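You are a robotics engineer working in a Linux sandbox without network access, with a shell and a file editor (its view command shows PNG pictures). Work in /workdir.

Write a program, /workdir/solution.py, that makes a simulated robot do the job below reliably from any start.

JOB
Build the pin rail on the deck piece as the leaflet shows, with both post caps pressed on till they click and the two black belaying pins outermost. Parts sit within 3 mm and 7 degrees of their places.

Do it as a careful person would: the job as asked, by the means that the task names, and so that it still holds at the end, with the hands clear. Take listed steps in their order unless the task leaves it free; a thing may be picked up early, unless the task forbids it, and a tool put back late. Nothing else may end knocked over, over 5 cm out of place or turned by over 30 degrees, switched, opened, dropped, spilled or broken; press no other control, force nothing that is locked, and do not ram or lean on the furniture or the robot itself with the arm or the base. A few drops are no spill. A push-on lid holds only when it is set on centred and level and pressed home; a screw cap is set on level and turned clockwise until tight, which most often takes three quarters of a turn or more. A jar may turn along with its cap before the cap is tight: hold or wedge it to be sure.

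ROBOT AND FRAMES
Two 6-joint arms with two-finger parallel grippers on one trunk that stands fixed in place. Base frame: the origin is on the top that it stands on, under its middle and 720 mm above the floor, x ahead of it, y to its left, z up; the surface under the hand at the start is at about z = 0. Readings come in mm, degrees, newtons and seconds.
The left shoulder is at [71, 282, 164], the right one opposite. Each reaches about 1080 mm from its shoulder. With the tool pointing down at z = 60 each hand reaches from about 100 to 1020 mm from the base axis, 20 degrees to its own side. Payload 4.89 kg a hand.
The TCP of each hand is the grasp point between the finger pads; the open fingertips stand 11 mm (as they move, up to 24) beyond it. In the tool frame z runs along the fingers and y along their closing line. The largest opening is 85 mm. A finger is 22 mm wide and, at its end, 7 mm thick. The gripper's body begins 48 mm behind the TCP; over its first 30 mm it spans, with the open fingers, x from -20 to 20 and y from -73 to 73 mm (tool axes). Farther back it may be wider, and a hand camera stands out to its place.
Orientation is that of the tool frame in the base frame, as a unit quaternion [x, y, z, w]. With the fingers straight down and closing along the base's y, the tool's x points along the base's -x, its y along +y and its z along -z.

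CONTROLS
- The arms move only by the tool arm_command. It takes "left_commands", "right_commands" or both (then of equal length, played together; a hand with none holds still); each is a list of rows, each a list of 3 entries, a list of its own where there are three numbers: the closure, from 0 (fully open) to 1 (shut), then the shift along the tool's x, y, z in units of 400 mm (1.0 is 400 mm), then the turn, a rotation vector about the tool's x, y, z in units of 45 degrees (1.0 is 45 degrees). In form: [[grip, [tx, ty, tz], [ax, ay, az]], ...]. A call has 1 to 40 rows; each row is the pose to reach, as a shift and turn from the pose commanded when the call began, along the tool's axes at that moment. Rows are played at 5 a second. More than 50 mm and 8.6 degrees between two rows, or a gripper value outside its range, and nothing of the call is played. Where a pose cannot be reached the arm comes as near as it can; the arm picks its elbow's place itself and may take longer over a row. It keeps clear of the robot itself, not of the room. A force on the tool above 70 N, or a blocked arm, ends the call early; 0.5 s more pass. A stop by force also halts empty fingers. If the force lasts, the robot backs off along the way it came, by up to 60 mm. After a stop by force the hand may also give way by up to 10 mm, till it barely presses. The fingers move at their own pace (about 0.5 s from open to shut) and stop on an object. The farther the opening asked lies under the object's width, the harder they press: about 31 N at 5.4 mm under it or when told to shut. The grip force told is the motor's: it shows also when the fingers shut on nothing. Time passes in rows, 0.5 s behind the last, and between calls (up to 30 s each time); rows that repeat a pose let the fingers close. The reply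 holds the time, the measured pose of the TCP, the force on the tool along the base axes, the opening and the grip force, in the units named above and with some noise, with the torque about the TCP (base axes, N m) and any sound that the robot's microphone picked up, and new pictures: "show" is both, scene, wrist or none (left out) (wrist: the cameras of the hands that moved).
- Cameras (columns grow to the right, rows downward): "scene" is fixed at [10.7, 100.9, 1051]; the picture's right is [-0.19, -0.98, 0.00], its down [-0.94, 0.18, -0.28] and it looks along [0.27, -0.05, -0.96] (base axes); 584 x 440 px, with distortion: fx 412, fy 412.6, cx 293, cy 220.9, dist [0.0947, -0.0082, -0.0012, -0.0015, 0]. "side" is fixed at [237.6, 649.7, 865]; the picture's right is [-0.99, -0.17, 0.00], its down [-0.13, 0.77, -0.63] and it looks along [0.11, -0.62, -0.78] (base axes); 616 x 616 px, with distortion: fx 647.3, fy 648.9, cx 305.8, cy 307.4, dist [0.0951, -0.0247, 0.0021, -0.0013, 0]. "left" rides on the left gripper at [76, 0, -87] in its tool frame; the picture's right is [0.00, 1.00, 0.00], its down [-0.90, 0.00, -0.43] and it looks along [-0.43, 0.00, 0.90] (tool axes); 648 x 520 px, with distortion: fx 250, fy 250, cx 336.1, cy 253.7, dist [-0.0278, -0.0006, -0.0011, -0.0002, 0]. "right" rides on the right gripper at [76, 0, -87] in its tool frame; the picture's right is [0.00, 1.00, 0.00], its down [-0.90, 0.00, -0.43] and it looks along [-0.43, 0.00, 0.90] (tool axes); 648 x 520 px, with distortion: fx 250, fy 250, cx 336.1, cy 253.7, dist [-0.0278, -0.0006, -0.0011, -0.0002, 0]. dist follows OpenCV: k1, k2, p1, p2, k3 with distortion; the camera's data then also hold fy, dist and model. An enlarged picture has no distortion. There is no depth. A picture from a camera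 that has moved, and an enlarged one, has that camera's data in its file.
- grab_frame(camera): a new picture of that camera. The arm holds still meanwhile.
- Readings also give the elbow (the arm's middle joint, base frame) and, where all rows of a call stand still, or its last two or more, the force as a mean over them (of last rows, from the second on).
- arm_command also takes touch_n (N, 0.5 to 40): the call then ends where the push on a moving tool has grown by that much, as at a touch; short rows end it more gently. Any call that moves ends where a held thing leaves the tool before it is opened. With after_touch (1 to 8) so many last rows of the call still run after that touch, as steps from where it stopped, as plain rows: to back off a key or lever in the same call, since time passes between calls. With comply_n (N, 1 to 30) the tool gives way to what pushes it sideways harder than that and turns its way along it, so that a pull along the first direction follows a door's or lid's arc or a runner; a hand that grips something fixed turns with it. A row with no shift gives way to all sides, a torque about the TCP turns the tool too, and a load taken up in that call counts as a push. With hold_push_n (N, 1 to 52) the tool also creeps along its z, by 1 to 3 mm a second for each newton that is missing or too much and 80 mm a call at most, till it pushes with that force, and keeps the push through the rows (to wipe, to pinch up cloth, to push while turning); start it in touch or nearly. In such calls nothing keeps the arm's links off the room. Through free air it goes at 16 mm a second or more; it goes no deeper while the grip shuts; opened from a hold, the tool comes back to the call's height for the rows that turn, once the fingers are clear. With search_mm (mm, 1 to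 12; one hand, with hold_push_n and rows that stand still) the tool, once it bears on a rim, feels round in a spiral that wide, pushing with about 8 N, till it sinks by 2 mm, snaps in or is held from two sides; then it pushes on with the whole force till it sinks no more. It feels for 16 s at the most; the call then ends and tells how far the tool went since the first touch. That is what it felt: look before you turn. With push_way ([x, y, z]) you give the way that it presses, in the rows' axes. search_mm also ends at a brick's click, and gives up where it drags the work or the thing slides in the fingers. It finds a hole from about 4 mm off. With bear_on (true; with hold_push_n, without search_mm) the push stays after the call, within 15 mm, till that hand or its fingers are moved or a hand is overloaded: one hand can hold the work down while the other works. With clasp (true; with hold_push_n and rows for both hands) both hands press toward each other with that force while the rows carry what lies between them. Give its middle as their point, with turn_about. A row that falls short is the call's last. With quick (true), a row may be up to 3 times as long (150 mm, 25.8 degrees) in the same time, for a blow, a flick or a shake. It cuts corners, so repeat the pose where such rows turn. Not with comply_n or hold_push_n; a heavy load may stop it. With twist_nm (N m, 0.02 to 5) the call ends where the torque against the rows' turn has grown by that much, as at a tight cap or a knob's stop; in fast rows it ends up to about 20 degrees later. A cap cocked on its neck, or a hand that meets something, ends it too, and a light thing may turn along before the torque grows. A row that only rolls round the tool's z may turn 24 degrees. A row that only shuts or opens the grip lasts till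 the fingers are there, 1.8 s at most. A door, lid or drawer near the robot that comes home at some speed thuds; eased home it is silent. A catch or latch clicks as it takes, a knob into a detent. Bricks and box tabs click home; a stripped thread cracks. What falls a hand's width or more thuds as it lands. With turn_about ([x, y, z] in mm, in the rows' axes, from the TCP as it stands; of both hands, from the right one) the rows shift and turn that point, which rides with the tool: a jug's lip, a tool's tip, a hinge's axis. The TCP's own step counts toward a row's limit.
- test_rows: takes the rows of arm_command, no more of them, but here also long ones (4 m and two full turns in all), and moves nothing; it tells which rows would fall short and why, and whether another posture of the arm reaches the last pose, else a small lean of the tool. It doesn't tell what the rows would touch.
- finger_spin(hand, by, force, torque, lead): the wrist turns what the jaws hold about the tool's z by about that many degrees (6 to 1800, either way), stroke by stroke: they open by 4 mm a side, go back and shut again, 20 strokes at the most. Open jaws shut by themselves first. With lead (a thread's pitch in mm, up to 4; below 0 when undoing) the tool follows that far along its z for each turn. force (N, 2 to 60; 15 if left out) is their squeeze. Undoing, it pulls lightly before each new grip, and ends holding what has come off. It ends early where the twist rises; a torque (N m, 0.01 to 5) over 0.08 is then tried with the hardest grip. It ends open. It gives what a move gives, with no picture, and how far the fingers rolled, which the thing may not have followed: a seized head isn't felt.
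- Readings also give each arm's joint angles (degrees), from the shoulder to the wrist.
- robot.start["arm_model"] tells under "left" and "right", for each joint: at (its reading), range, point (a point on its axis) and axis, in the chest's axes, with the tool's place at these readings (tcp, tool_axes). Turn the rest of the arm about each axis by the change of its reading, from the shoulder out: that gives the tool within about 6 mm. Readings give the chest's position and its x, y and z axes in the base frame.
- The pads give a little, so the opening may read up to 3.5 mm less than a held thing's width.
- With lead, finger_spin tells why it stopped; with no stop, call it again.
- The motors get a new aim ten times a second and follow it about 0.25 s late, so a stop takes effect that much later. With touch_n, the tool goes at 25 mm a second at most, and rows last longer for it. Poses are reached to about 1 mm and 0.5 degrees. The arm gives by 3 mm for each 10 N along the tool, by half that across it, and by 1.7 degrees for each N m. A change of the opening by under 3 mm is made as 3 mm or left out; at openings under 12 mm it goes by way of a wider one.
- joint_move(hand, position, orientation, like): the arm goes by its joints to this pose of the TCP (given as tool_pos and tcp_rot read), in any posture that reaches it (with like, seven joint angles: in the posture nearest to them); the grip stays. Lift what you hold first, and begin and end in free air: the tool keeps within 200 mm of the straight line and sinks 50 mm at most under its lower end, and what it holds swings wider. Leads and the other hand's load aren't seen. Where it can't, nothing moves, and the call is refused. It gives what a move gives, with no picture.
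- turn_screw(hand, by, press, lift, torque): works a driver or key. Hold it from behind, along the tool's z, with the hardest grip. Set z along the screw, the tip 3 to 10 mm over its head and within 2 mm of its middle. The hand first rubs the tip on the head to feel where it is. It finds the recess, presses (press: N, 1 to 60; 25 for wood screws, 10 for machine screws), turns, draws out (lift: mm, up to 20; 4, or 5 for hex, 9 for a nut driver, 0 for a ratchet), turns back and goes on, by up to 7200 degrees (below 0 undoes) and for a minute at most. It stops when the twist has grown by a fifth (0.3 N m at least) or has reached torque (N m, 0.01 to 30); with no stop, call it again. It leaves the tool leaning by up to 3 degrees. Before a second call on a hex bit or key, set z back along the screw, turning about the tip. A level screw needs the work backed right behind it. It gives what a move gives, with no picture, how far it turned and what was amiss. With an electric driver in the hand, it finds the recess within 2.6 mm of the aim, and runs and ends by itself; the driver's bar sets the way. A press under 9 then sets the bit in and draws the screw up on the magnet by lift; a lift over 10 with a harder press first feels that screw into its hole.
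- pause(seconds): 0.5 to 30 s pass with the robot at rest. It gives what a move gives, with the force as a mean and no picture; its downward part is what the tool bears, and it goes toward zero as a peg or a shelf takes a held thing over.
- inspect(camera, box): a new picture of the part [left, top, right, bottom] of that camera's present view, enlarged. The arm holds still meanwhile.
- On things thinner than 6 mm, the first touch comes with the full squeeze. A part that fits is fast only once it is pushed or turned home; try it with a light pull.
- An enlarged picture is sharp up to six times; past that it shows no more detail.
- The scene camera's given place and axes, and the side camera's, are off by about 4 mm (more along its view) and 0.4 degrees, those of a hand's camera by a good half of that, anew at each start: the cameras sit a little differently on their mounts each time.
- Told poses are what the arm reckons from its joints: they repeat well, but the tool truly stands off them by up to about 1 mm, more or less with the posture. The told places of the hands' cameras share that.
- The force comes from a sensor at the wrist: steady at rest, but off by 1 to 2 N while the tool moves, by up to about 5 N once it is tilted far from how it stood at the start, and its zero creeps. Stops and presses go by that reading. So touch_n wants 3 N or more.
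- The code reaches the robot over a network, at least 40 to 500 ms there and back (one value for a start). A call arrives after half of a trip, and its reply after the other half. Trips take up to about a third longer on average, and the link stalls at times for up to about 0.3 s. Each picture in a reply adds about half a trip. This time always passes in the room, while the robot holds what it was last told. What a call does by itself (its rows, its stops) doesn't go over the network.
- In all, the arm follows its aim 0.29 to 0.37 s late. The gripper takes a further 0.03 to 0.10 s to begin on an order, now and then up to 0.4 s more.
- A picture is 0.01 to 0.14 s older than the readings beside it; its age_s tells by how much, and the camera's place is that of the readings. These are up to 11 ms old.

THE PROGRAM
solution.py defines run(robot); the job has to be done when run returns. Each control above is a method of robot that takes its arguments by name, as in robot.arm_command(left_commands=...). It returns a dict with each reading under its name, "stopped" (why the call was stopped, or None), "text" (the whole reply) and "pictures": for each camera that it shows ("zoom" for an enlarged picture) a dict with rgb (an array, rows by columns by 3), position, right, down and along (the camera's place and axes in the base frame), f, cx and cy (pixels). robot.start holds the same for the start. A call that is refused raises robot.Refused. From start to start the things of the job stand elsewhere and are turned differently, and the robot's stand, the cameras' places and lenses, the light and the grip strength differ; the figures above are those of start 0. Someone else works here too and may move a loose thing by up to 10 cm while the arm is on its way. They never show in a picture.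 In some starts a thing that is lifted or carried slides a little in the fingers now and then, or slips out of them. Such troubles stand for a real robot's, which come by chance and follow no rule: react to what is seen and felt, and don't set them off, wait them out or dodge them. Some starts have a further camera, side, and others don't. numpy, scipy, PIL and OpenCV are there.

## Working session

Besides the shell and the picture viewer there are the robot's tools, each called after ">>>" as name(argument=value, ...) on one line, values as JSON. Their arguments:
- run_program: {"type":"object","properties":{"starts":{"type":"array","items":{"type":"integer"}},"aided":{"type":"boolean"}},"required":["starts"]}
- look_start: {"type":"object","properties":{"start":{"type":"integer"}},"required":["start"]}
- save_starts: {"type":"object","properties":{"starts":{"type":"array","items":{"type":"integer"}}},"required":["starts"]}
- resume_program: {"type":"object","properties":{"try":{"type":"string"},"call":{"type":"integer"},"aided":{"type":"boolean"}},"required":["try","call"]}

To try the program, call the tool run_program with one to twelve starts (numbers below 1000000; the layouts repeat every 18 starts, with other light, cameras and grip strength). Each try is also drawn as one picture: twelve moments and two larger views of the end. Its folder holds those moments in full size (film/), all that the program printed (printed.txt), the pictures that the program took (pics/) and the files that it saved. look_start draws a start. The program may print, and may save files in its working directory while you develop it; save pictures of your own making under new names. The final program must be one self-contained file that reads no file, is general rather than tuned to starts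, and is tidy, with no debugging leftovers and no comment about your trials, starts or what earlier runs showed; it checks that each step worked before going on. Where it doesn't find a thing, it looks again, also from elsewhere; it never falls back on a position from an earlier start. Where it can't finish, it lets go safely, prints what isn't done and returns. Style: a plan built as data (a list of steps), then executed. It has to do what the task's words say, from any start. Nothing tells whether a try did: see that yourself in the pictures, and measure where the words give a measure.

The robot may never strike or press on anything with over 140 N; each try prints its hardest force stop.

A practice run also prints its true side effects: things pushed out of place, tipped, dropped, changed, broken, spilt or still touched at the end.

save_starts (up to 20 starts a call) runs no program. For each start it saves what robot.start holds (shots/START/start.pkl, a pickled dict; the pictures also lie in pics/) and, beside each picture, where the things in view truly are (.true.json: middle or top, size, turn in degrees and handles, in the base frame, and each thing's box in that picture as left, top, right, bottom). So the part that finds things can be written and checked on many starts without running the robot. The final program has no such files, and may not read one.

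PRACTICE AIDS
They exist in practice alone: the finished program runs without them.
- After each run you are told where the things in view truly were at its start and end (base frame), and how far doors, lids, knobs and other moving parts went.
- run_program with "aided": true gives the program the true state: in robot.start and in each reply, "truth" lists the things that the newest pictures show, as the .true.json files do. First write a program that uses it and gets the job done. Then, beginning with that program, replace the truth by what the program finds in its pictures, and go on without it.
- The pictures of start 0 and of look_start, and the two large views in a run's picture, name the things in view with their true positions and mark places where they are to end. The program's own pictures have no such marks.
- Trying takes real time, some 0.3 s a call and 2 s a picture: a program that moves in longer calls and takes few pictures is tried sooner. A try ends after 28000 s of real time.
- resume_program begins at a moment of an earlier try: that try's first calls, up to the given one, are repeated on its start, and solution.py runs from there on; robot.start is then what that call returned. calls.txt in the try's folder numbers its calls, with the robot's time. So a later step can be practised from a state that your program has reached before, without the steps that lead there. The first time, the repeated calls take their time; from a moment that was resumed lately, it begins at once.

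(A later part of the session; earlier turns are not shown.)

View /workdir/runs/048_start232/film.png

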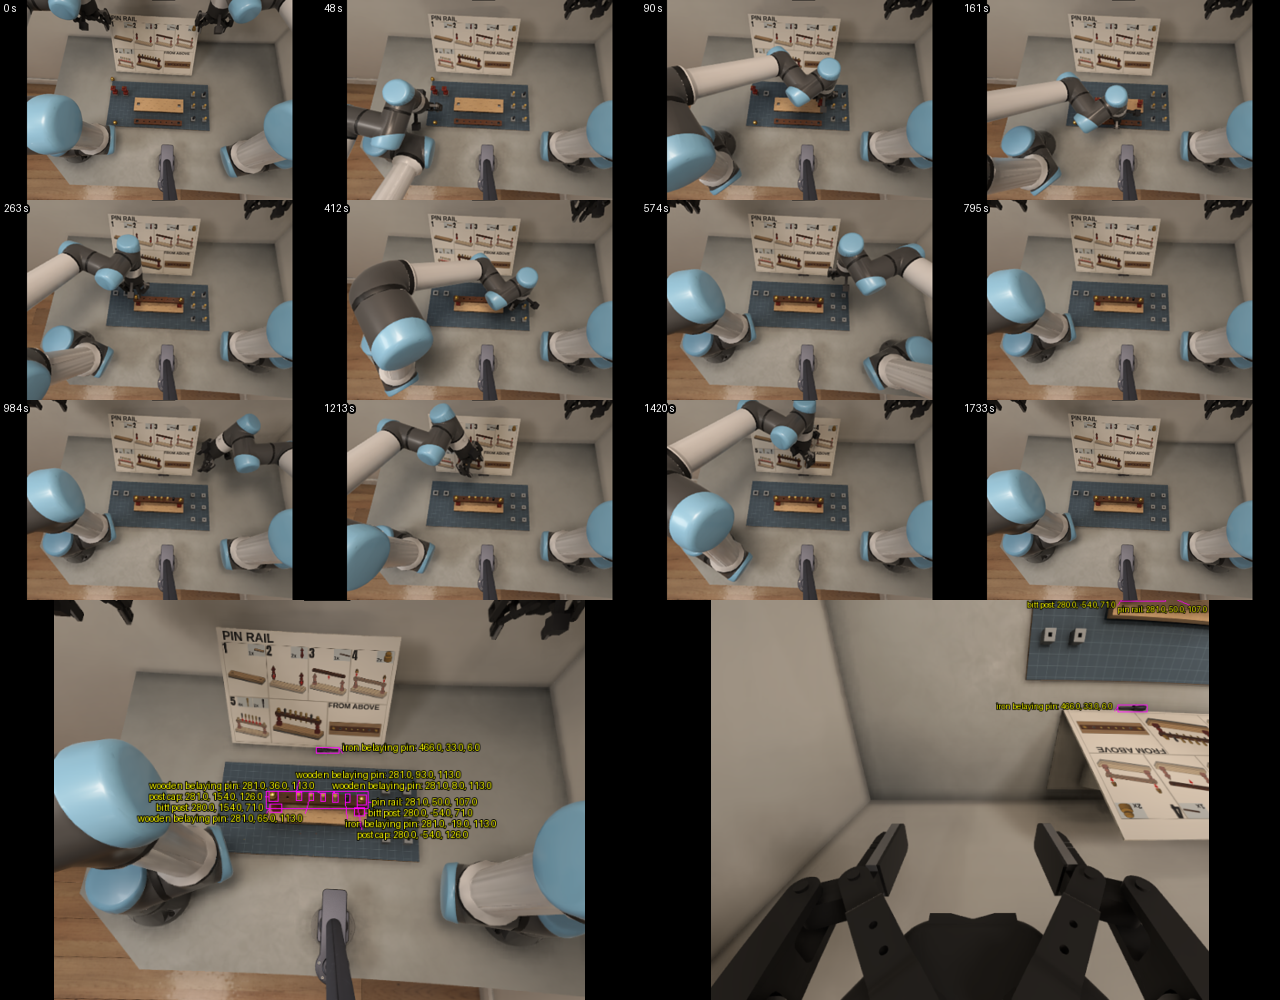

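View /workdir/runs/048_start225/film.png

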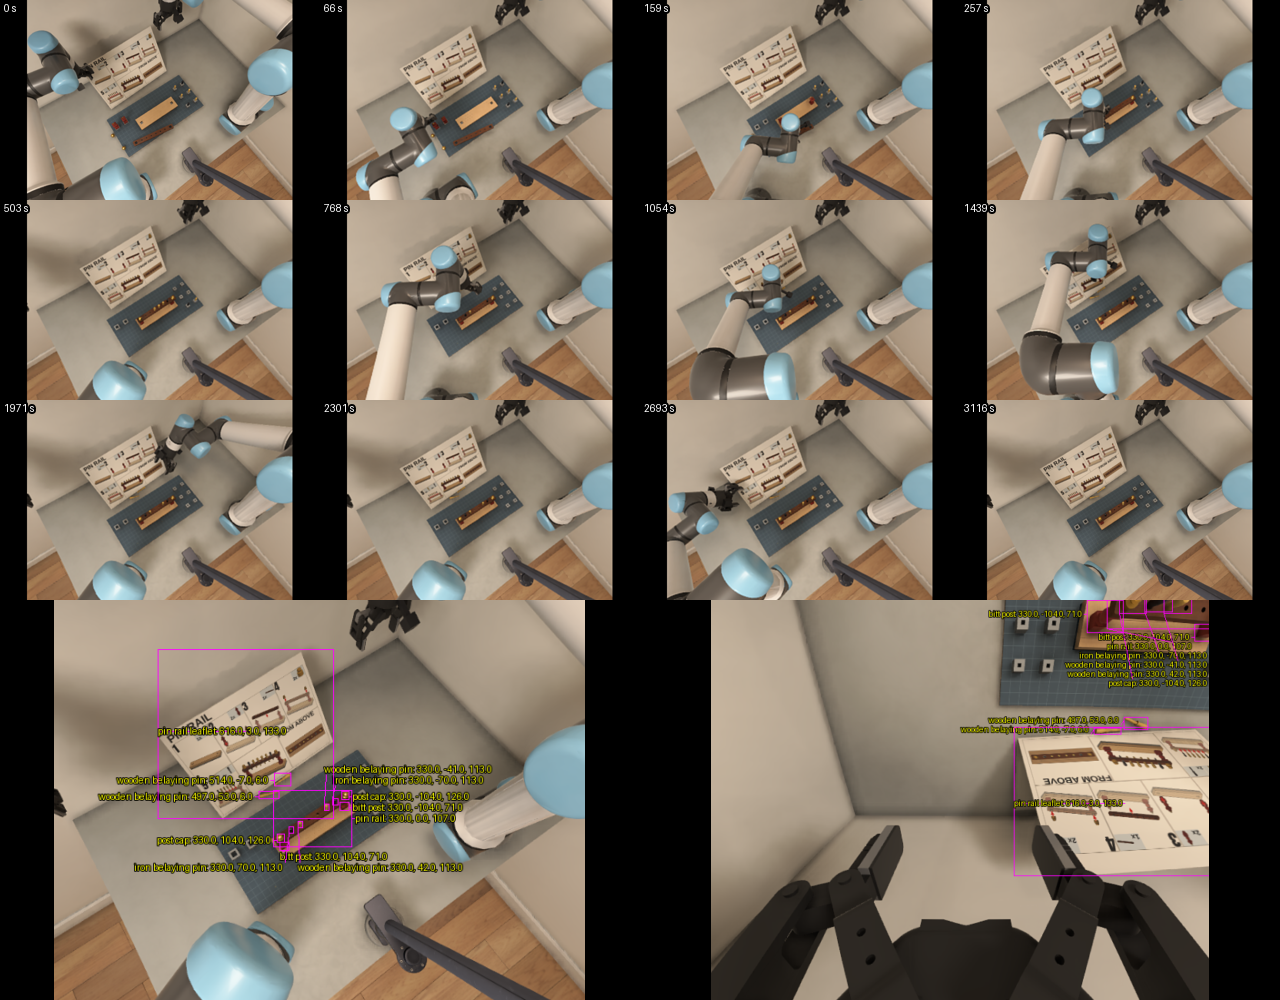

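```bash
cd /workdir && cat src/a_geometry.py src/b_models.py
```

```text
"""Builds the pin rail: two posts, the rail, two pressed-on caps and six belaying pins.

The parts are known by shape and colour. Their outlines are fitted to the pictures of
the hand cameras, and every move is checked against the model of the bench that results.
Lengths are in mm and angles in degrees; a pose is a 4 x 4 matrix in the base frame.
"""
from collections import namedtuple
from contextlib import suppress
from functools import lru_cache
from itertools import islice, product

import cv2
import numpy as np
from numpy.linalg import inv, norm
from scipy.optimize import minimize
from scipy.spatial import ConvexHull
from scipy.spatial.transform import Rotation

# ---------------------------------------------------------------- geometry

UP = np.array([0.0, 0.0, 1.0])


def shift(x=0.0, y=0.0, z=0.0):
    pose = np.eye(4)
    pose[:3, 3] = x, y, z
    return pose


def turn(x=0.0, y=0.0, z=0.0):
    """The pose that turns by a rotation vector."""
    pose = np.eye(4)
    pose[:3, :3] = cv2.Rodrigues(np.radians([x, y, z]))[0]
    return pose


def turn_of(pose):
    return Rotation.from_matrix(pose[:3, :3]).as_rotvec(degrees=True)


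def carry(pose, points):
    return np.asarray(points) @ pose[:3, :3].T + pose[:3, 3]


def placed(pose, point):
    """The same orientation at another point."""
    return shift(*(point - pose[:3, 3])) @ pose


def raised(pose, height):
    return shift(z=height) @ pose


def nudged(pose, frame, step):
    """The pose after a shift (step[:3]) and a turn (step[3:]) in the axes of a frame."""
    return frame @ shift(*step[:3]) @ turn(*step[3:]) @ inv(frame) @ pose


def unit(vectors):
    return vectors / (norm(vectors, axis=-1, keepdims=True) + 1e-12)


def dot(a, b):
    return (a * b).sum(-1)


def angle(a, b):
    return np.degrees(np.arccos(np.clip(unit(a) @ unit(b), -1, 1)))


def swing(a, b):
    """The smallest turn that takes direction a to direction b."""
    return turn(*unit(np.cross(a, b)) * angle(a, b))


def apart(a, b):
    """The distance and the angle between two poses."""
    return norm(a[:3, 3] - b[:3, 3]), norm(turn_of(inv(a) @ b))


def between(a, b, share):
    """The pose that lies a share of the straight way from one pose to another."""
    return shift(*(b - a)[:3, 3] * share) @ a @ turn(*turn_of(inv(a) @ b) * share)


def box(xs, ys, zs):
    return np.array(list(product(xs, ys, zs)), float)


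def square(half, z):
    return np.array([[half, half, z], [-half, half, z], [-half, -half, z], [half, -half, z]], float)


def circle(radius, z, sides=24):
    arc = np.arange(sides) * 2 * np.pi / sides
    return np.stack([radius * np.cos(arc), radius * np.sin(arc), np.full(sides, float(z))], 1)


def lathe(ring, *profiles):
    """One convex piece for each profile of (radius, z) pairs."""
    return [np.vstack([ring(*level) for level in profile]) for profile in profiles]


def swept(points, offsets):
    return (points[:, None] + np.asarray(offsets, float)).reshape(-1, 3)


class Solid:
    """A union of convex pieces of one colour, with sample points along its edges.

    Rims are rings of points, anticlockwise as seen from outside: the edges of holes, and ridges.
    """

    def __init__(self, pieces, colour=None, spacing=1.5, rims=()):
        self.pieces, self.colour = pieces, colour
        self.corners = np.vstack(pieces)
        self.splits = np.cumsum([len(piece) for piece in pieces])[:-1]
        self.low, self.high = self.corners.min(0), self.corners.max(0)
        planes, edges = [], []
        for piece in pieces:
            hull = ConvexHull(piece)
            normals = hull.equations[:, :3]
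            planes.append(np.unique(hull.equations.round(5), axis=0))
            for face, k in product(range(len(normals)), range(3)):
                other = hull.neighbors[face, k]
                if face < other and normals[face] @ normals[other] < 0.9999:
                    a, b = piece[np.delete(hull.simplices[face], k)]
                    edges.append((a, b, normals[face], normals[other], False))
        for ring in rims:
            normal = unit(np.cross(ring[1] - ring[0], ring[2] - ring[1]))
            for a, b in zip(ring, np.roll(ring, -1, 0)):
                edges.append((a, b, normal, unit(np.cross(normal, b - a)), True))
        self.planes = np.vstack(planes)
        self.firsts = np.cumsum([0] + [len(group) for group in planes[:-1]])
        samples = []
        for a, b, one, two, rim in edges:
            count = int(np.ceil(norm(b - a) / (1.5 if rim else spacing)))
            samples += [(a + (b - a) * (k + 0.5) / count, unit(b - a), one, two, rim)
                        for k in range(count)]
        self.points, self.tangents, self.one, self.two, self.rim = map(np.array, zip(*samples))

    def distance(self, points, reach):
        """The distance of each point from the solid, negative inside, and at most reach."""
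        result = np.full(len(points), float(reach))
        near = ((points > self.low - reach) & (points < self.high + reach)).all(1)
        if near.any():
            heights = points[near] @ self.planes[:, :3].T + self.planes[:, 3]
            result[near] = np.maximum.reduceat(heights, self.firsts, 1).min(1)
        return np.minimum(result, reach)

    def entry(self, eye, points):
        """The share of the way from the eye to each point at which the solid is entered."""
        slopes = (points - eye) @ self.planes[:, :3].T + 1e-12
        shares = -(self.planes[:, :3] @ eye + self.planes[:, 3]) / slopes
        first = np.maximum.reduceat(np.where(slopes < 0, shares, -np.inf), self.firsts, 1)
        last = np.minimum.reduceat(np.where(slopes > 0, shares, np.inf), self.firsts, 1)
        return np.where((first < last) & (first > 0), first, np.inf).min(1)

    def outline(self, eye):
        """Points on the outline and on the rims, and the way out at each."""
        rays = unit(self.points - eye)
        one, two = dot(self.one, rays), dot(self.two, rays)
        keep = np.where(self.rim, one < -0.3, one * two < 0)
        points, rim = self.points[keep], self.rim[keep]
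        out = unit(np.cross(self.tangents[keep], rays[keep]))
        out *= np.sign(dot(out, self.two[keep] + self.one[keep] * ~rim[:, None]))[:, None]
        free = self.entry(eye, points + 0.1 * out) >= np.where(rim, 0.995, np.inf)
        return points[free], out[free], rim[free]


class Body:
    """Solids at a pose; a part of the kit also has a kind."""

    def __init__(self, solids, pose=np.eye(4), kind=None):
        self.solids, self.pose, self.kind = solids, pose, kind
        self.corners = np.vstack([solid.corners for solid in solids])
        self.middle = (self.corners.min(0) + self.corners.max(0)) / 2
        self.radius = norm(self.corners - self.middle, axis=1).max()
        self.ends = box((0,), (0,), (self.corners[:, 2].min(), self.corners[:, 2].max()))

    @property
    def centre(self):
        return carry(self.pose, self.middle)

    @property
    def extent(self):
        return carry(self.pose, self.corners)

    @property
    def points(self):
        return carry(self.pose, np.vstack([self.corners] + [solid.points for solid in self.solids]))

    def at(self, pose):
        return Body(self.solids, pose, self.kind)

    def distance(self, points, reach):
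        local = carry(inv(self.pose), points)
        return np.min([solid.distance(local, reach) for solid in self.solids], 0)

    def clears(self, points, margin):
        return self.distance(points, margin).min() >= margin

    def hides(self, eye, points):
        back = inv(self.pose)
        eye, points = carry(back, eye), carry(back, points)
        return np.min([solid.entry(eye, points) for solid in self.solids], 0) < 0.99

    def meets(self, other, margin):
        """Whether two bodies come nearer to each other than the margin."""
        mine, theirs = self.extent, other.extent
        if max((mine.min(0) - theirs.max(0)).max(), (theirs.min(0) - mine.max(0)).max()) > margin:
            return False
        return not (other.clears(self.points, margin) and self.clears(other.points, margin))


# ---------------------------------------------------------------- the kit and the robot

BOARD_TOP = 9.0
DECK_ON_BOARD = shift(x=-10, z=26)
MORTISES = (-104, 104)
PIN_HOLES = (-70, -42, -14, 14, 42, 70)
CAP_HEIGHT = 24.4


def block(half, low, high, bevel=0.6):
    """A square block with eased edges."""
    inner = (bevel - half, half - bevel)
    return swept(box(inner, inner, (low + bevel, high - bevel)),
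                 np.vstack([np.eye(3), -np.eye(3)]) * bevel)


def post_solids():
    blocks = [block(11, 15, 36), block(11, 70, 80)]
    tenons = lathe(square, [(5.5, 0), (7, 1.5), (7, 15)], [(6, 80), (6, 92.5), (4.5, 94)])
    turning = lathe(circle, [(10, 36), (7, 40)], [(7, 40), (10.5, 50), (7, 66)],
                    [(7, 66), (10, 70)])
    stud = lathe(circle, [(3, 94), (3, 100.5), (1.8, 102.2)])
    return [Solid(blocks + tenons + turning, "red"), Solid(stud, "brass", 0.8)]


def rail_solids():
    """The rail lies along z; its holes run along x."""
    faces = [turn(y=90), turn(y=-90)]
    bar = carry(faces[0], swept(box((-117, 117), (-10, 10), (-7, 7)), circle(3, 0, 12)))
    holes = [square(6.35, 7) + (at, 0, 0) for at in MORTISES]
    holes += [circle(3.3, 7, 16) + (at, 0, 0) for at in PIN_HOLES]
    return [Solid([bar], "brown", 3, [carry(face, ring) for face in faces for ring in holes])]


def cap_solids():
    shoulder, belly, crown = ridges = (10, 12), (8, 18.4), (6.5, 22.4)
    pieces = lathe(circle, [(10, 0), shoulder, (6, 14.4)],
                   [(6, 14.4), belly, crown, (2, CAP_HEIGHT)])
    return [Solid(pieces, "brass", rims=[circle(*ridge) for ridge in ridges])]


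def pin_solids(colour):
    return [Solid(lathe(circle, [(1.4, 0), (3, 3), (3, 32)], [(5.5, 32), (5.5, 34), (3.8, 37)],
                        [(3.8, 37), (6, 53), (4.8, 59), (1.8, 61)]), colour)]


def holders(spots, half, height, bore):
    """The sockets on the board in which parts stand upright."""
    solid = Solid(lathe(square, [(half, 0), (half, height)]), "grey", rims=[square(bore, height)])
    return [Body([solid], shift(x, y)) for x, y in spots]


# A kind of part has its long axis along z.
#   spins and flips: the turns about z and about x that leave it the same
#   grips: where along z it is held for seating, and depth: how far from the fingertips
#   push: the force in N that ends its descent into a seat
#   holders: the sockets in which it can stand, in the board's frame
Kind = namedtuple("Kind", "name solids spins flips grips depth push holders")
ROUND = range(0, 360, 30)
POST = Kind("post", post_solids(), (0, 90, 180, 270), (0,), (75,), 19, 12,
            holders([(50, 175), (50, 230)], 13, 12, 7.3))
RAIL = Kind("rail", rail_solids(), (0, 180), (0, 180), (0, 18, -18, 36, -36, 55, -55), 5, 8, [])
CAP = Kind("cap", cap_solids(), ROUND, (0,), (6, 9), 4, 6, [])
WOODEN_PIN = Kind("wooden pin", pin_solids("yellow"), ROUND, (0,), (52,), 13, 4,
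                  holders(product((-75, -10, 55), (-175, -230)), 10, 22, 3.3))
BLACK_PIN = WOODEN_PIN._replace(name="black pin", solids=pin_solids("black"))

BOARD = [Solid([box((-125, 125), (-260, 260), (-0.5, 0))], "blue", 8),
         Solid([box((-125, 125), (-260, 260), (-BOARD_TOP, -0.5))]
               + [holder.extent for holder in POST.holders + WOODEN_PIN.holders], None, 5)]
DECK = [Solid([box((-35, 35), (-125, 125), (-16, 0))], "tan", 3,
              [square(7.2, 0) + (0, at, 0) for at in MORTISES]),
        Solid([box((-35, 35), (-125, 125), (-26, -16))], None, 5)]
SHEET = np.array([[-96, -210, 3], [-96, 210, 3], [56, 210, 265], [56, -210, 265]], float)
LEAFLET = [Solid([swept(np.vstack([SHEET, box((-96, 97), (-210, 210), (0,))]), square(5, 0))],
                 None, 10)]
TRUNK = [Solid(lathe(circle, [(52, 0), (52, 80)])
               + [box((-100, 78), (-32, 32), (75, 115)),
                  swept(square(22, 0), [(-12, 0, 110), (-130, 0, 620)])], None, 8)]

OPEN = 85
DOWN = turn(y=180)
LINK_RADIUS = 60
RIGHT_WALL = -515


def room(front, right):
    """The bench top, and the nearest that the walls of its corner can be."""
    across, along, high = (-900, 900), (-400, 1200), (0, 900)
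    return [Body([Solid([slab], None, 400)]) for slab in (
        box(along, across, (-200, 0)), box((front, front + 400), across, high),
        box(along, (right - 400, right), high))]


def fingertip(gap):
    """How far the fingertips stand beyond the TCP at an opening."""
    return np.sqrt(57.15 ** 2 - (gap / 2 - 5.2) ** 2) - 32.8


def pads(gap):
    """The two finger plates as they look, with their rounded tips."""
    tip, rounding = fingertip(gap), carry(turn(x=90), circle(5, 0))
    faces = (gap / 2, gap / 2 + 6.5)
    plate = np.vstack([swept(box((-6, 6), faces, (tip - 5,)), rounding),
                       box((-11, 11), faces, (tip - 37.5,))])
    return [Solid([plate, plate * (1, -1, 1)], "finger", 1.0)]


@lru_cache(maxsize=None)
def gripper(gap):
    """The room that the hand takes up: the finger plates, and the rest."""
    tip, y = fingertip(gap), gap / 2
    plate = box((-11, 11), (y, y + 7), (tip - 38, tip))
    finger = [box((-9, 9), (y + 6, y + 14), (tip - 40, tip - 5)),
              np.vstack([box((-20, 20), (y + 2, y + 14), (tip - 37,)),
                         box((-20, 20), (y + 31,), (tip - 42,)),
                         box((-20, 20), (8, 62 + y / 4), (tip - 84, tip - 102))])]
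    rest = [box((-20, 20), (-20, 20), (-85, -48)), box((-58, 0), (-19, 19), (-124, -83)),
            np.vstack([circle(40, -78, 12), circle(40, -170, 12)]),
            box((38, 101), (-17, 17), (-130, -85))]
    return [Solid([plate, plate * (1, -1, 1)], None, 2.5),
            Solid(finger + [piece * (1, -1, 1) for piece in finger] + rest, None, 5)]
```

```bash
cd /workdir && cat src/d_arm.py src/f_planner.py
```

```text
# ---------------------------------------------------------------- the arms

LEVELS = (160, 220, 285, 110, 70)


class Trouble(Exception):
    """A move or a check did not go as planned."""


class NoWay(Trouble):
    """A move can't be made from here; nothing has gone wrong yet."""


def stride(start, goal):
    """The length of a move, with a turn counted as the shift that takes as long."""
    return max(np.divide(apart(start, goal), (1, 0.15)))


def line(start, goal, pace=40.0):
    """The poses of the rows that lead straight to a goal, at most pace mm apart."""
    count = int(stride(start, goal) / pace) + 1
    return [between(start, goal, (k + 1) / count) for k in range(count)]


def lean_of(pose):
    return angle(pose[:3, 2], -UP)


def lean_cost(lean):
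    return lean / 15 + (lean / 45) ** 2


def hand_fits(pose, gap, margin, things):
    plates, rest = (Body([solid], pose) for solid in gripper(gap))
    return not any(body.meets(thing, margin + more)
                   for body, more in ((plates, 0), (rest, 1.5)) for thing in things)


class Linkage:
    """Where an arm's links are for a pose of its tool."""

    def __init__(self, start, name, pose):
        model = start["arm_model"][name]
        chest = shift(*start["chest position"])
        chest[:3, :3] = np.transpose(start["chest axes"])
        self.pivots = carry(chest, model["point"])
        self.axes = unit(np.array(model["axis"])) @ chest[:3, :3].T
        self.limits = 0.98 * np.transpose(model["range"])
        self.first_joints, self.first_pose = np.array(model["at"]), pose

    def forward(self, joints):
        """The tool's pose, and a point and the axis of each joint."""
        pose, pivots, axes = np.eye(4), [], []
        for pivot, axis, change in zip(self.pivots, self.axes, joints - self.first_joints):
            pivots.append(carry(pose, pivot))
            axes.append(pose[:3, :3] @ axis)
            pose = pose @ shift(*pivot) @ turn(*axis * change) @ shift(*-pivot)
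        return pose @ self.first_pose, np.array(pivots), np.array(axes)

    def solve(self, pose):
        """The joint angles that reach a pose with the elbow up, or None."""
        joints = self.first_joints.copy()
        for _ in range(30):
            tool, pivots, axes = self.forward(joints)
            error = np.r_[(pose[:3, 3] - tool[:3, 3]) / 8, turn_of(pose @ inv(tool))]
            if norm(error) < 0.01:
                joints[6] = (joints[6] + 180) % 360 - 180
                inside = (joints >= self.limits[0]) & (joints <= self.limits[1])
                return joints if inside.all() and joints[3] > 20 and 25 < joints[5] < 155 else None
            rates = np.hstack([np.radians(np.cross(axes, tool[:3, 3] - pivots)) / 8, axes])
            step = rates @ np.linalg.solve(rates.T @ rates + 1e-3 * np.eye(6), error)
            joints += step * min(1, 25 / abs(step[:6]).max())
        return None

    def bones(self, joints):
        """The corners of the line along the links, from the foot to the flange."""
        tool, pivots, axes = self.forward(joints)
        across = unit(pivots[1] - pivots[0])
        elbow = pivots[3] + across * dot(pivots[1] - pivots[3], across)
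        wrist = pivots[6] + axes[6] * dot(pivots[5] - pivots[6], axes[6])
        return np.array([pivots[0] * (1, 1, 0), *pivots[:2], elbow, *pivots[3:6], wrist,
                         carry(tool, (0, 0, -190))])

    def balls(self, joints):
        """The middles of balls that cover the links, eight to each bone."""
        bones = self.bones(joints)
        return np.concatenate(np.linspace(bones[:-1], bones[1:], 8, axis=1))

    def bodies(self, joints, pose, gap):
        """The links and the hand as things that are in the way."""
        bones = self.bones(joints)
        ball = np.vstack([circle(40, z, 6) for z in (-40, 40)] + [circle(58, 0, 6)])
        links = Solid([swept(ball, pair) for pair in zip(bones, bones[1:])], None, 500)
        return [Body([links]), Body(gripper(gap), pose)]

    def fits(self, pose, gap, margin, things):
        """Whether the hand and the links keep clear of things, and of the arm's own foot."""
        joints = self.solve(pose) if hand_fits(pose, gap, margin, things) else None
        if joints is None:
            return False
        balls = self.balls(joints)
        return (Body(gripper(gap), pose).clears(balls[:16], LINK_RADIUS)
                and all(thing.clears(balls[8:], LINK_RADIUS + 6) for thing in things))

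    def sweep(self, start, goal, pace):
        """The poses of the rows that turn the joints evenly from one pose to another, if any."""
        ends = self.solve(start), self.solve(goal)
        if ends[0] is None or ends[1] is None:
            return []
        poses = [self.forward(joints)[0] for joints in np.linspace(*ends, 9)]
        count = int(8 * max(map(stride, poses, poses[1:])) / pace) + 2
        return [self.forward(joints)[0] for joints in np.linspace(*ends, count)]

    def strain(self, pose):
        """How awkward a pose is: leant, turned, too near or far, or on the other arm's side."""
        foot = self.pivots[0, :2]
        return (lean_cost(lean_of(pose)) + angle(pose[:3, 1], DOWN[:3, 1]) / 120
                + abs(norm(pose[:2, 3] - foot) - 520) / 300 + max(0, 150 - pose[0, 3]) / 25
                + max(0, -np.sign(foot[1]) * pose[1, 3] - 60) / 100)


class Passage:
    """The free ways among things for a hand with a gap, and with a load at a pose in it."""

    def __init__(self, linkage, things, gap, load=None):
        self.linkage, self.things, self.gap, self.load = linkage, things, gap, load
        self.corners = np.vstack([Body(gripper(0)).corners] + ([load.extent] if load else []))
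        self.levels, self.pace = (sorted(LEVELS), 20) if load else (LEVELS, 40)

    def allows(self, poses, margin):
        for pose in poses:
            if not self.linkage.fits(pose, self.gap, margin, self.things):
                return False
            if self.load:
                load = self.load.at(pose @ self.load.pose)
                balls = self.linkage.balls(self.linkage.solve(pose))
                if (not load.clears(balls, LINK_RADIUS)
                        or any(load.meets(thing, margin) for thing in self.things)):
                    return False
        return True

    def climbs(self, pose):
        """The ways up to each level: straight, or first back along the tool or off the trunk."""
        bends = [pose @ shift(z=-back) for back in (0, 40, 80)] + [shift(x=60) @ pose]
        for level in self.levels:
            for bend in bends:
                top = raised(bend, max(0, level - carry(bend, self.corners)[:, 2].min()))
                poses = line(pose, bend, 0.75 * self.pace) + line(bend, top, 0.75 * self.pace)
                if self.allows([each for each in poses if stride(pose, each) > 5], -1):
                    yield poses
                    break

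    def routes(self, start, goal):
        """The ways that go up, across and down; a load goes as low as it can, and slowly."""
        ups, downs = list(self.climbs(start)), list(self.climbs(goal))
        pairs = [(ups[min(k, len(ups) - 1)], downs[min(k, len(downs) - 1)])
                 for k in range(max(len(ups), len(downs))) if ups and downs]
        x, y = (start + goal)[:2, 3] / 2
        detours = [[], [shift(x, y, 320) @ DOWN], [shift(380, y / 2, 360) @ DOWN]]
        for margin, detour, (up, down) in product((10, 3), detours, pairs):
            stops = [up[-1], *detour, down[-1]]
            legs = [self.linkage.sweep(*ends, self.pace) for ends in zip(stops, stops[1:])]
            if all(legs) and self.allows(sum(legs, [])[1:-1], margin):
                yield up + sum(legs, []) + down[::-1]


class Arm:
    """An arm with its hand and its camera, and what it holds."""

    def __init__(self, robot, name):
        self.robot, self.name = robot, name
        self.read(robot.start)
        self.linkage = Linkage(robot.start, name, self.pose)
        self.aim, self.opening, self.trail = self.pose, OPEN, [self.pose]
        self.load = self.hold = None
        self.clicks = 0
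        self.frame = robot.start["pictures"][name]
        self.camera = inv(self.pose) @ camera_pose(self.frame)
        self.mount, self.tan = np.eye(4), None

    def call(self, control, **arguments):
        try:
            return control(**arguments)
        except self.robot.Refused as refusal:
            raise Trouble(f"the robot refused: {refusal}") from refusal

    def read(self, reply):
        self.pose = shift(*reply[f"{self.name}_tool_pos"])
        self.pose[:3, :3] = Rotation.from_quat(reply[f"{self.name}_tcp_rot"]).as_matrix()
        self.gap = reply[f"{self.name}_finger_gap"]
        self.joints = np.array(reply[f"{self.name}_joint angles"])

    def bodies(self):
        return self.linkage.bodies(self.joints, self.pose, max(round(self.gap) - 2, 0))

    def rows(self, poses):
        """The command for poses; its turns run on past a half turn."""
        rows, turned = [], np.zeros(3)
        for step in (inv(self.aim) @ pose for pose in poses):
            ways = turn_of(step) - np.outer((0, 360), unit(turn_of(step)))
            turned = ways[norm(ways - turned, axis=1).argmin()]
            rows.append([1 - self.opening / OPEN, (step[:3, 3] / 400).tolist(),
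                         (turned / 45).tolist()])
        return {f"{self.name}_commands": rows}

    # Finding ways

    def can_follow(self, poses):
        """Whether the robot says that it can take the tool through poses."""
        some = poses[::-(len(poses) // 30 + 1)][::-1]
        return "fall short" not in self.call(self.robot.test_rows, **self.rows(some))["text"]

    def reaches(self, *poses):
        """Whether the robot says that it can come down on these poses in turn."""
        start, goal = (raised(pose, max(0, 220 - pose[2, 3])) for pose in (self.pose, poses[0]))
        way = self.linkage.sweep(start, goal, 150)
        return bool(way) and self.can_follow(way + list(poses))

    def passage(self, things):
        if self.load:
            return Passage(self.linkage, things, round(self.gap), self.load.at(self.hold))
        return Passage(self.linkage, things, self.opening)

    def routes(self, goal, things):
        """Ways to a goal; the last of them first lead back the way that the hand has come."""
        passage = self.passage(things)
        yield from islice(passage.routes(self.aim, goal), 8)
        back = line(self.aim, self.trail[-1], passage.pace) + self.trail[::-1]
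        if passage.allows(back, -1):
            yield from (back + route for route in islice(passage.routes(back[-1], goal), 8))

    # Moving

    def reckon_aim(self, poses, touched):
        """Works out the pose that the robot now aims at, since the next rows count from it."""
        aims = poses[-1:]
        if touched:
            aims = [aim for ends in zip([self.aim] + poses, poses) for aim in line(*ends, 0.5)]
        aim = min(aims, key=lambda aim: norm((aim - self.pose)[:3, 3]))
        self.aim = between(aim, self.pose, 0.4 if max(apart(aim, self.pose)) < 1.5 else 1)

    def play(self, poses, **options):
        """Moves through poses and tells if it touched; without options it has to arrive."""
        length = 40 if options else 26
        for first in range(0, len(poses), length):
            piece = poses[first:first + length]
            reply = self.call(self.robot.arm_command, **self.rows(piece), **options)
            touched = bool(options and reply["stopped"])
            self.read(reply)
            self.reckon_aim(piece, touched)
            self.clicks += "snap" in str(reply.get("heard"))
            if self.load:
                self.load.pose = self.pose @ self.hold
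                if self.gap < 2.5 or "left the" in (reply["stopped"] or ""):
                    raise Trouble(f"the {self.load.kind.name} slipped out of the fingers")
            if touched:
                return True
            if not options and (reply["stopped"] or apart(self.pose, piece[-1])[0] > 25):
                raise Trouble(f"the {self.name} arm did not arrive ({reply['stopped']})")
        return False

    def move(self, goal, pace=40.0, **options):
        return self.play(line(self.aim, goal, pace) + [goal], **options)

    def go(self, goal, things):
        """Moves to a goal by a way that is free of things and of the robot itself."""
        route = next(filter(self.can_follow, self.routes(goal, things)), None)
        if route is None:
            raise NoWay(f"the {self.name} hand finds no free way")
        self.play(route + [goal])
        self.trail = route

    def settle(self, goal, points):
        """Moves until points that ride with the hand are within 0.4 mm of their goals."""
        points = carry(inv(self.pose), points)
        for _ in range(3):
            self.play(line(self.aim, raised(goal, 3), 10) + [goal] * 2)
            if abs(carry(self.pose, points) - carry(goal, points))[:, :2].max() < 0.4:
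                return

    def grip(self, opening):
        self.opening = opening
        self.play([self.aim] * 3)

    def picture(self, points):
        """An enlarged picture that takes in these points."""
        seen = carry(inv(self.pose @ self.camera @ self.mount), points)
        rays = np.clip(seen / np.maximum(seen[:, 2:], 1), (-2, -2, 1), (2, 2, 1))
        pixels = cv2.projectPoints(rays, np.zeros(3), np.zeros(3), lens_matrix(self.frame),
                                   np.asarray(self.frame.get("dist", np.zeros(5)), float))[0][:, 0]
        size = np.array(self.frame["rgb"].shape[1::-1])
        low, high = np.clip([pixels.min(0), pixels.max(0)], 0, size)
        half = size * np.clip(((high - low) / size).max(), 1 / 6, 0.9) / 2
        middle = np.clip((low + high) / 2, half, size - half)
        window = np.r_[middle - half, middle + half].astype(int).tolist()
        picture = self.call(self.robot.inspect, camera=self.name, box=window)["pictures"]["zoom"]
        self.pose = camera_pose(picture) @ inv(self.camera)
        return picture


# ---------------------------------------------------------------- choosing a move

HOVER = 20
NEARBY = 40
LIFT = 45
LET_GO = 7
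MOST_LEAN = 70
LEANS = range(-165, 180, 15)
# Where the fingertips' middle may be instead of right on a part: to the side, and how deep.
LIGHT_HOLDS = ((0, 3.5), (4, 7), (6, 5), (7.5, 3.5), (1.5, 3), (-1.5, 3), (-6, 3.5), (8, 2.5),
               (0, 2))

# grip: the tool's pose on the part     opening: the gap before     back: the way in and out
Grasp = namedtuple("Grasp", "arm part grip opening back")


def span(part, grip):
    """A part's width between the fingers."""
    return min(round(np.ptp(part.corners @ grip[:3, 1])), OPEN - LET_GO)


def upward(pose):
    """The direction that leads up in the plane of a tool's finger plates."""
    return unit(UP - pose[2, 1] * pose[:3, 1])


def grips(part, way, height):
    """The tool's poses on a part for one direction and height, the firmest first."""
    kind, downhill = part.kind, -np.sign((part.pose @ way)[2, 0])
    holds = [(0, kind.depth), (0, kind.depth / 2 + 1), *LIGHT_HOLDS]
    if kind is RAIL:
        holds += [(0, 1), (0, -1)]
    tip = fingertip(span(part, way))
    return [shift(z=height) @ way @ shift(-across * downhill, 0, depth - tip)
            for across, depth in holds]


class Seat:
    """Where a kind of part fits into a base, and how high over that it first touches.

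    The limits are for the hand's lean, and for how far the held part may push the seat aside.
    """

    most_tip = 0

    def __init__(self, kind, base, place, entry, most_lean=MOST_LEAN, most_bend=1.0):
        self.kind, self.base, self.place = kind, base, place
        self.entry, self.most_lean, self.most_bend = entry, most_lean, most_bend
        self.twists = [turn(x=flip) @ turn(z=spin) for flip in kind.flips for spin in kind.spins]

    @property
    def pose(self):
        return self.base.pose @ self.place

    @property
    def part(self):
        return Body(self.kind.solids, self.pose, self.kind)

    def framing(self, part):
        """Points round a part and round the mouth of the seat, for a picture to take in."""
        mouth = self.pose[:3, 3] + circle(38 if self.kind is POST else 28, self.entry)
        return np.vstack([mouth, swept(part.extent, box((-8, 8), (-8, 8), (0, 10)))])

    def ways(self):
        """The directions from which fingers may shut on the part, with heights and costs."""
        return [(turn(z=spin) @ turn(y=180 + lean), self.kind.grips, 0)
                for spin, lean in product(self.kind.spins, LEANS)]

    def least_lean(self, way):
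        lean = min(lean_of(self.pose @ twist @ way) for twist in self.twists)
        return max(0, lean - self.most_tip)

    def poses(self, grip):
        """The poses in which a part held by a grip may be let go here, each with its cost."""
        return [(self.pose @ twist, 0) for twist in self.twists
                if lean_of(self.pose @ twist @ grip) < self.most_lean + self.most_tip]


class Place(Seat):
    """A place in the open, into which a part falls when it is put down a little tipped."""

    def __init__(self, kind, base, place, most_tip):
        super().__init__(kind, base, place, entry=20)
        self.most_tip = most_tip

    def ways(self):
        low, high = self.part.ends[:, 2]
        heights = sorted(np.linspace(low + 7, high - 7, round((high - low) ** 0.5 / 1.7)),
                         key=lambda height: abs(height - self.kind.grips[0]))
        spins = [turn(z=spin) for spin in range(0, 360, 15)]
        across = [(spin @ turn(x=skew) @ turn(y=180 + lean), heights, abs(skew) / 6)
                  for spin, skew, lean in product(spins, (0, 25, -25), LEANS)]
        by_the_ends = [(spin @ turn(x=side), [(low + high) / 2], 2)
                       for spin, side in product(spins, (90, -90))]
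        return across + by_the_ends

    def poses(self, grip):
        part, results = self.part, []
        for (pose, _), share in product(super().poses(grip), (0, 1 / 3, 2 / 3, 1)):
            hand = pose @ grip
            tip = unit(np.cross(hand[:3, 2], -UP)) * share * min(self.most_tip, lean_of(hand))
            tipped = nudged(pose, shift(*part.centre), (0, 0, 0, *tip))
            fall = BOARD_TOP - carry(tipped, part.corners)[:, 2].min()
            if lean_of(tipped @ grip) < self.most_lean and fall < 30:
                results.append((raised(tipped, fall), fall / 3))
        return results


class Planner:
    """Chooses how to take hold of parts, with regard to where they are to go."""

    def __init__(self, bench):
        self.bench = bench
        self.tried = []

    def setbacks(self, pose):
        """How often the fingers have already tried much the same pose, either way round."""
        gaps = [apart(pose @ turn(z=roll), other) for roll in (0, 180) for other in self.tried]
        return sum(distance < 40 and degrees < 20 for distance, degrees in gaps)

    # Where a part may go on its way

    def places(self, part, upright=False):
        """Places on the board where a part can lie or stand, the most open and handy first."""
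        bench = self.bench
        things = bench.fixtures + bench.parts + bench.holders(POST) + bench.holders(WOODEN_PIN)
        things = [thing for thing in things if thing not in (part, bench.board)]
        attitude = (np.eye(4) if upright else turn(y=90)) @ shift(*-part.middle)
        attitude = raised(attitude, -carry(attitude, part.corners)[:, 2].min())
        options = []
        for x, y, yaw in product((-85, -45, 0, 80), range(-220, 221, 55),
                                 (0,) if upright else range(0, 360, 45)):
            pose = shift(x, y) @ turn(z=yaw) @ attitude
            axis = carry(pose, np.linspace(*part.ends, 13))
            probes = carry(bench.board.pose, swept(axis, [(0, 0, 0), (0, 0, 80)]))
            space = min(thing.distance(probes, 70).min() for thing in things)
            if space > 25 and (abs(axis[:, :2]) < (115, 250)).all():
                hand = placed(DOWN, carry(bench.board.pose, (x, y, 0)))
                cost = min(arm.linkage.strain(hand) for arm in bench.arms) - space / 25
                options.append((cost, Place(part.kind, bench.board, pose, 21 if upright else 45)))
        return [place for place, in cheapest_first(options)]

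    def stands(self, part, most_depth=np.inf):
        """Where a part can be stood upright, to be taken again from above.

        It goes into a holder by no more than a depth, and slides down the rest once let go.
        """
        if part.kind is CAP:
            return self.places(part, upright=True)[:6]
        seats = []
        for holder in self.bench.holders(part.kind):
            depth = min(top := holder.ends[1, 2], most_depth)
            seats.append(Seat(part.kind, holder, shift(z=top - depth), depth))
        others = [other for other in self.bench.parts if other is not part]
        return [seat for seat in seats if not any(seat.part.meets(other, 3) for other in others)]

    def handy_places(self, part, seat):
        """Places from which a part that lies there can be seated or stood upright."""
        def is_handy(place):
            pose, part.pose = part.pose, place.pose
            try:
                return any(self.move([part], goals, 4) for goals in (self.stands(part), [seat]))
            finally:
                part.pose = pose

        return list(islice(filter(is_handy, self.places(part)[:40]), 8))

    # How it may be held

    def endings(self, arm, part, grip, goals):
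        """Goals and a held part's poses there that leave room for the hand, the easiest first."""
        things, width = self.bench.obstacles(arm, part), span(part, grip)
        options = []
        for goal in goals:
            for pose, cost in goal.poses(grip):
                if arm.load:
                    above = raised(pose @ grip, goal.entry + HOVER)
                    cost += apart(arm.pose, above)[1] / 200 + (stride(arm.pose, above) > NEARBY)
                options.append((cost + arm.linkage.strain(pose @ grip), goal, pose))
        for goal, pose in cheapest_first(options)[:40]:
            if all(arm.linkage.fits(raised(pose @ grip, height), width + more, 0.5, things)
                   for height, more in ((0, LET_GO), (0, 0), (goal.entry + HOVER, LET_GO))):
                yield goal, pose

    def reachable_endings(self, arm, part, grip, goals):
        for goal, pose in islice(self.endings(arm, part, grip, goals), 6):
            hand = pose @ grip
            if self.bench.take_turn(arm).reaches(raised(hand, goal.entry + HOVER), hand):
                yield goal, pose

    def grasp_by(self, arm, part, grip, play):
        """The grasp by which a hand comes to a grip with so much play to each side, or None."""
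        things, pose, width = self.bench.obstacles(arm, part), part.pose @ grip, span(part, grip)
        if (not arm.linkage.fits(pose, width, 0.7, things)
                or Body(gripper(width + 4), pose).meets(part, 1)):
            return None
        aside = play * unit(np.cross(UP, pose[:3, 1]))
        for back, more in product((upward(pose), -pose[:3, 2]), (20, 12, 7)):
            lifted = part.at(shift(*LIFT * back) @ part.pose)
            if (all(arm.linkage.fits(shift(*offset) @ pose, width + more + 2 * play, 0.7, things)
                    for offset in (aside, -aside, 15 * back, 35 * back, 60 * back))
                    and not any(lifted.meets(thing, 0) for thing in things)):
                return Grasp(arm, part, grip, width + more, back)
        return None

    def options(self, part, goal):
        """The grips worth trying: the cost of each, the group it is in, itself and its play."""
        for number, (way, heights, cost) in enumerate(goal.ways()):
            pose = part.pose @ way
            if (lean_of(pose) > MOST_LEAN or abs(pose[2, 1]) > 0.75 or span(part, way) > OPEN - 20
                    or (lean := goal.least_lean(way)) > goal.most_lean - 3):
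                continue
            for (rank, height), arm in product(enumerate(heights), self.bench.arms):
                pose = part.pose @ shift(z=height) @ way
                total = (cost + lean_cost(lean) + self.bench.effort(arm, pose) + 0.3 * rank
                         + 2 * self.setbacks(pose))
                for (lightness, grip), play in product(enumerate(grips(part, way, height)), (2, 0)):
                    yield total + lightness / 4 - play / 2, (arm, part, number, rank), grip, play

    def grasps(self, parts, goals):
        """Grasps that fit and that serve one of these like goals, the easiest first."""
        options = [option for part in parts if goals for option in self.options(part, goals[0])]
        served = set()
        for group, grip, play in cheapest_first(options):
            grasp = group not in served and self.grasp_by(*group[:2], grip, play)
            if grasp and any(self.endings(*grasp[:3], goals)):
                served.add(group)
                yield grasp

    def stages(self, parts, seat):
        """Parts with goals for them: the seat itself, then stands, then handier places."""
        yield parts, [seat]
        for part in parts:
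            yield [part], self.stands(part)
        for part in parts:
            yield [part], self.handy_places(part, seat)

    def goal_for(self, grasp, goals):
        """A goal to which the arm can take a part by a grasp, all the way, or None."""
        arm, part, grip, opening, back = grasp
        things = self.bench.obstacles(arm, part)
        before, after = (shift(*far * back) @ part.pose @ grip for far in (60, LIFT))
        empty = Passage(arm.linkage, things, opening)
        loaded = Passage(arm.linkage, things, span(part, grip), part.at(inv(grip)))
        if (self.bench.take_turn(arm).reaches(before, part.pose @ grip)
                and any(empty.routes(arm.aim, before))):
            for goal, pose in self.reachable_endings(arm, part, grip, goals):
                if any(loaded.routes(after, raised(pose @ grip, goal.entry + HOVER))):
                    return goal
        return None

    def move(self, parts, goals, tries):
        """A grasp and a goal that go together, or None."""
        for grasp in islice(self.grasps(parts, goals), tries):
            if goal := self.goal_for(grasp, goals):
                return grasp, goal
        return None

    def next_move(self, parts, seat):
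        """A move that brings one of these parts nearer to a seat, or None; strays go first."""
        strays = [part for part in parts if self.bench.is_astray(part)]
        for group in (strays, [part for part in parts if part not in strays]):
            for some, goals in self.stages(group, seat):
                if move := self.move(some, goals, 40):
                    return move
        return None
```

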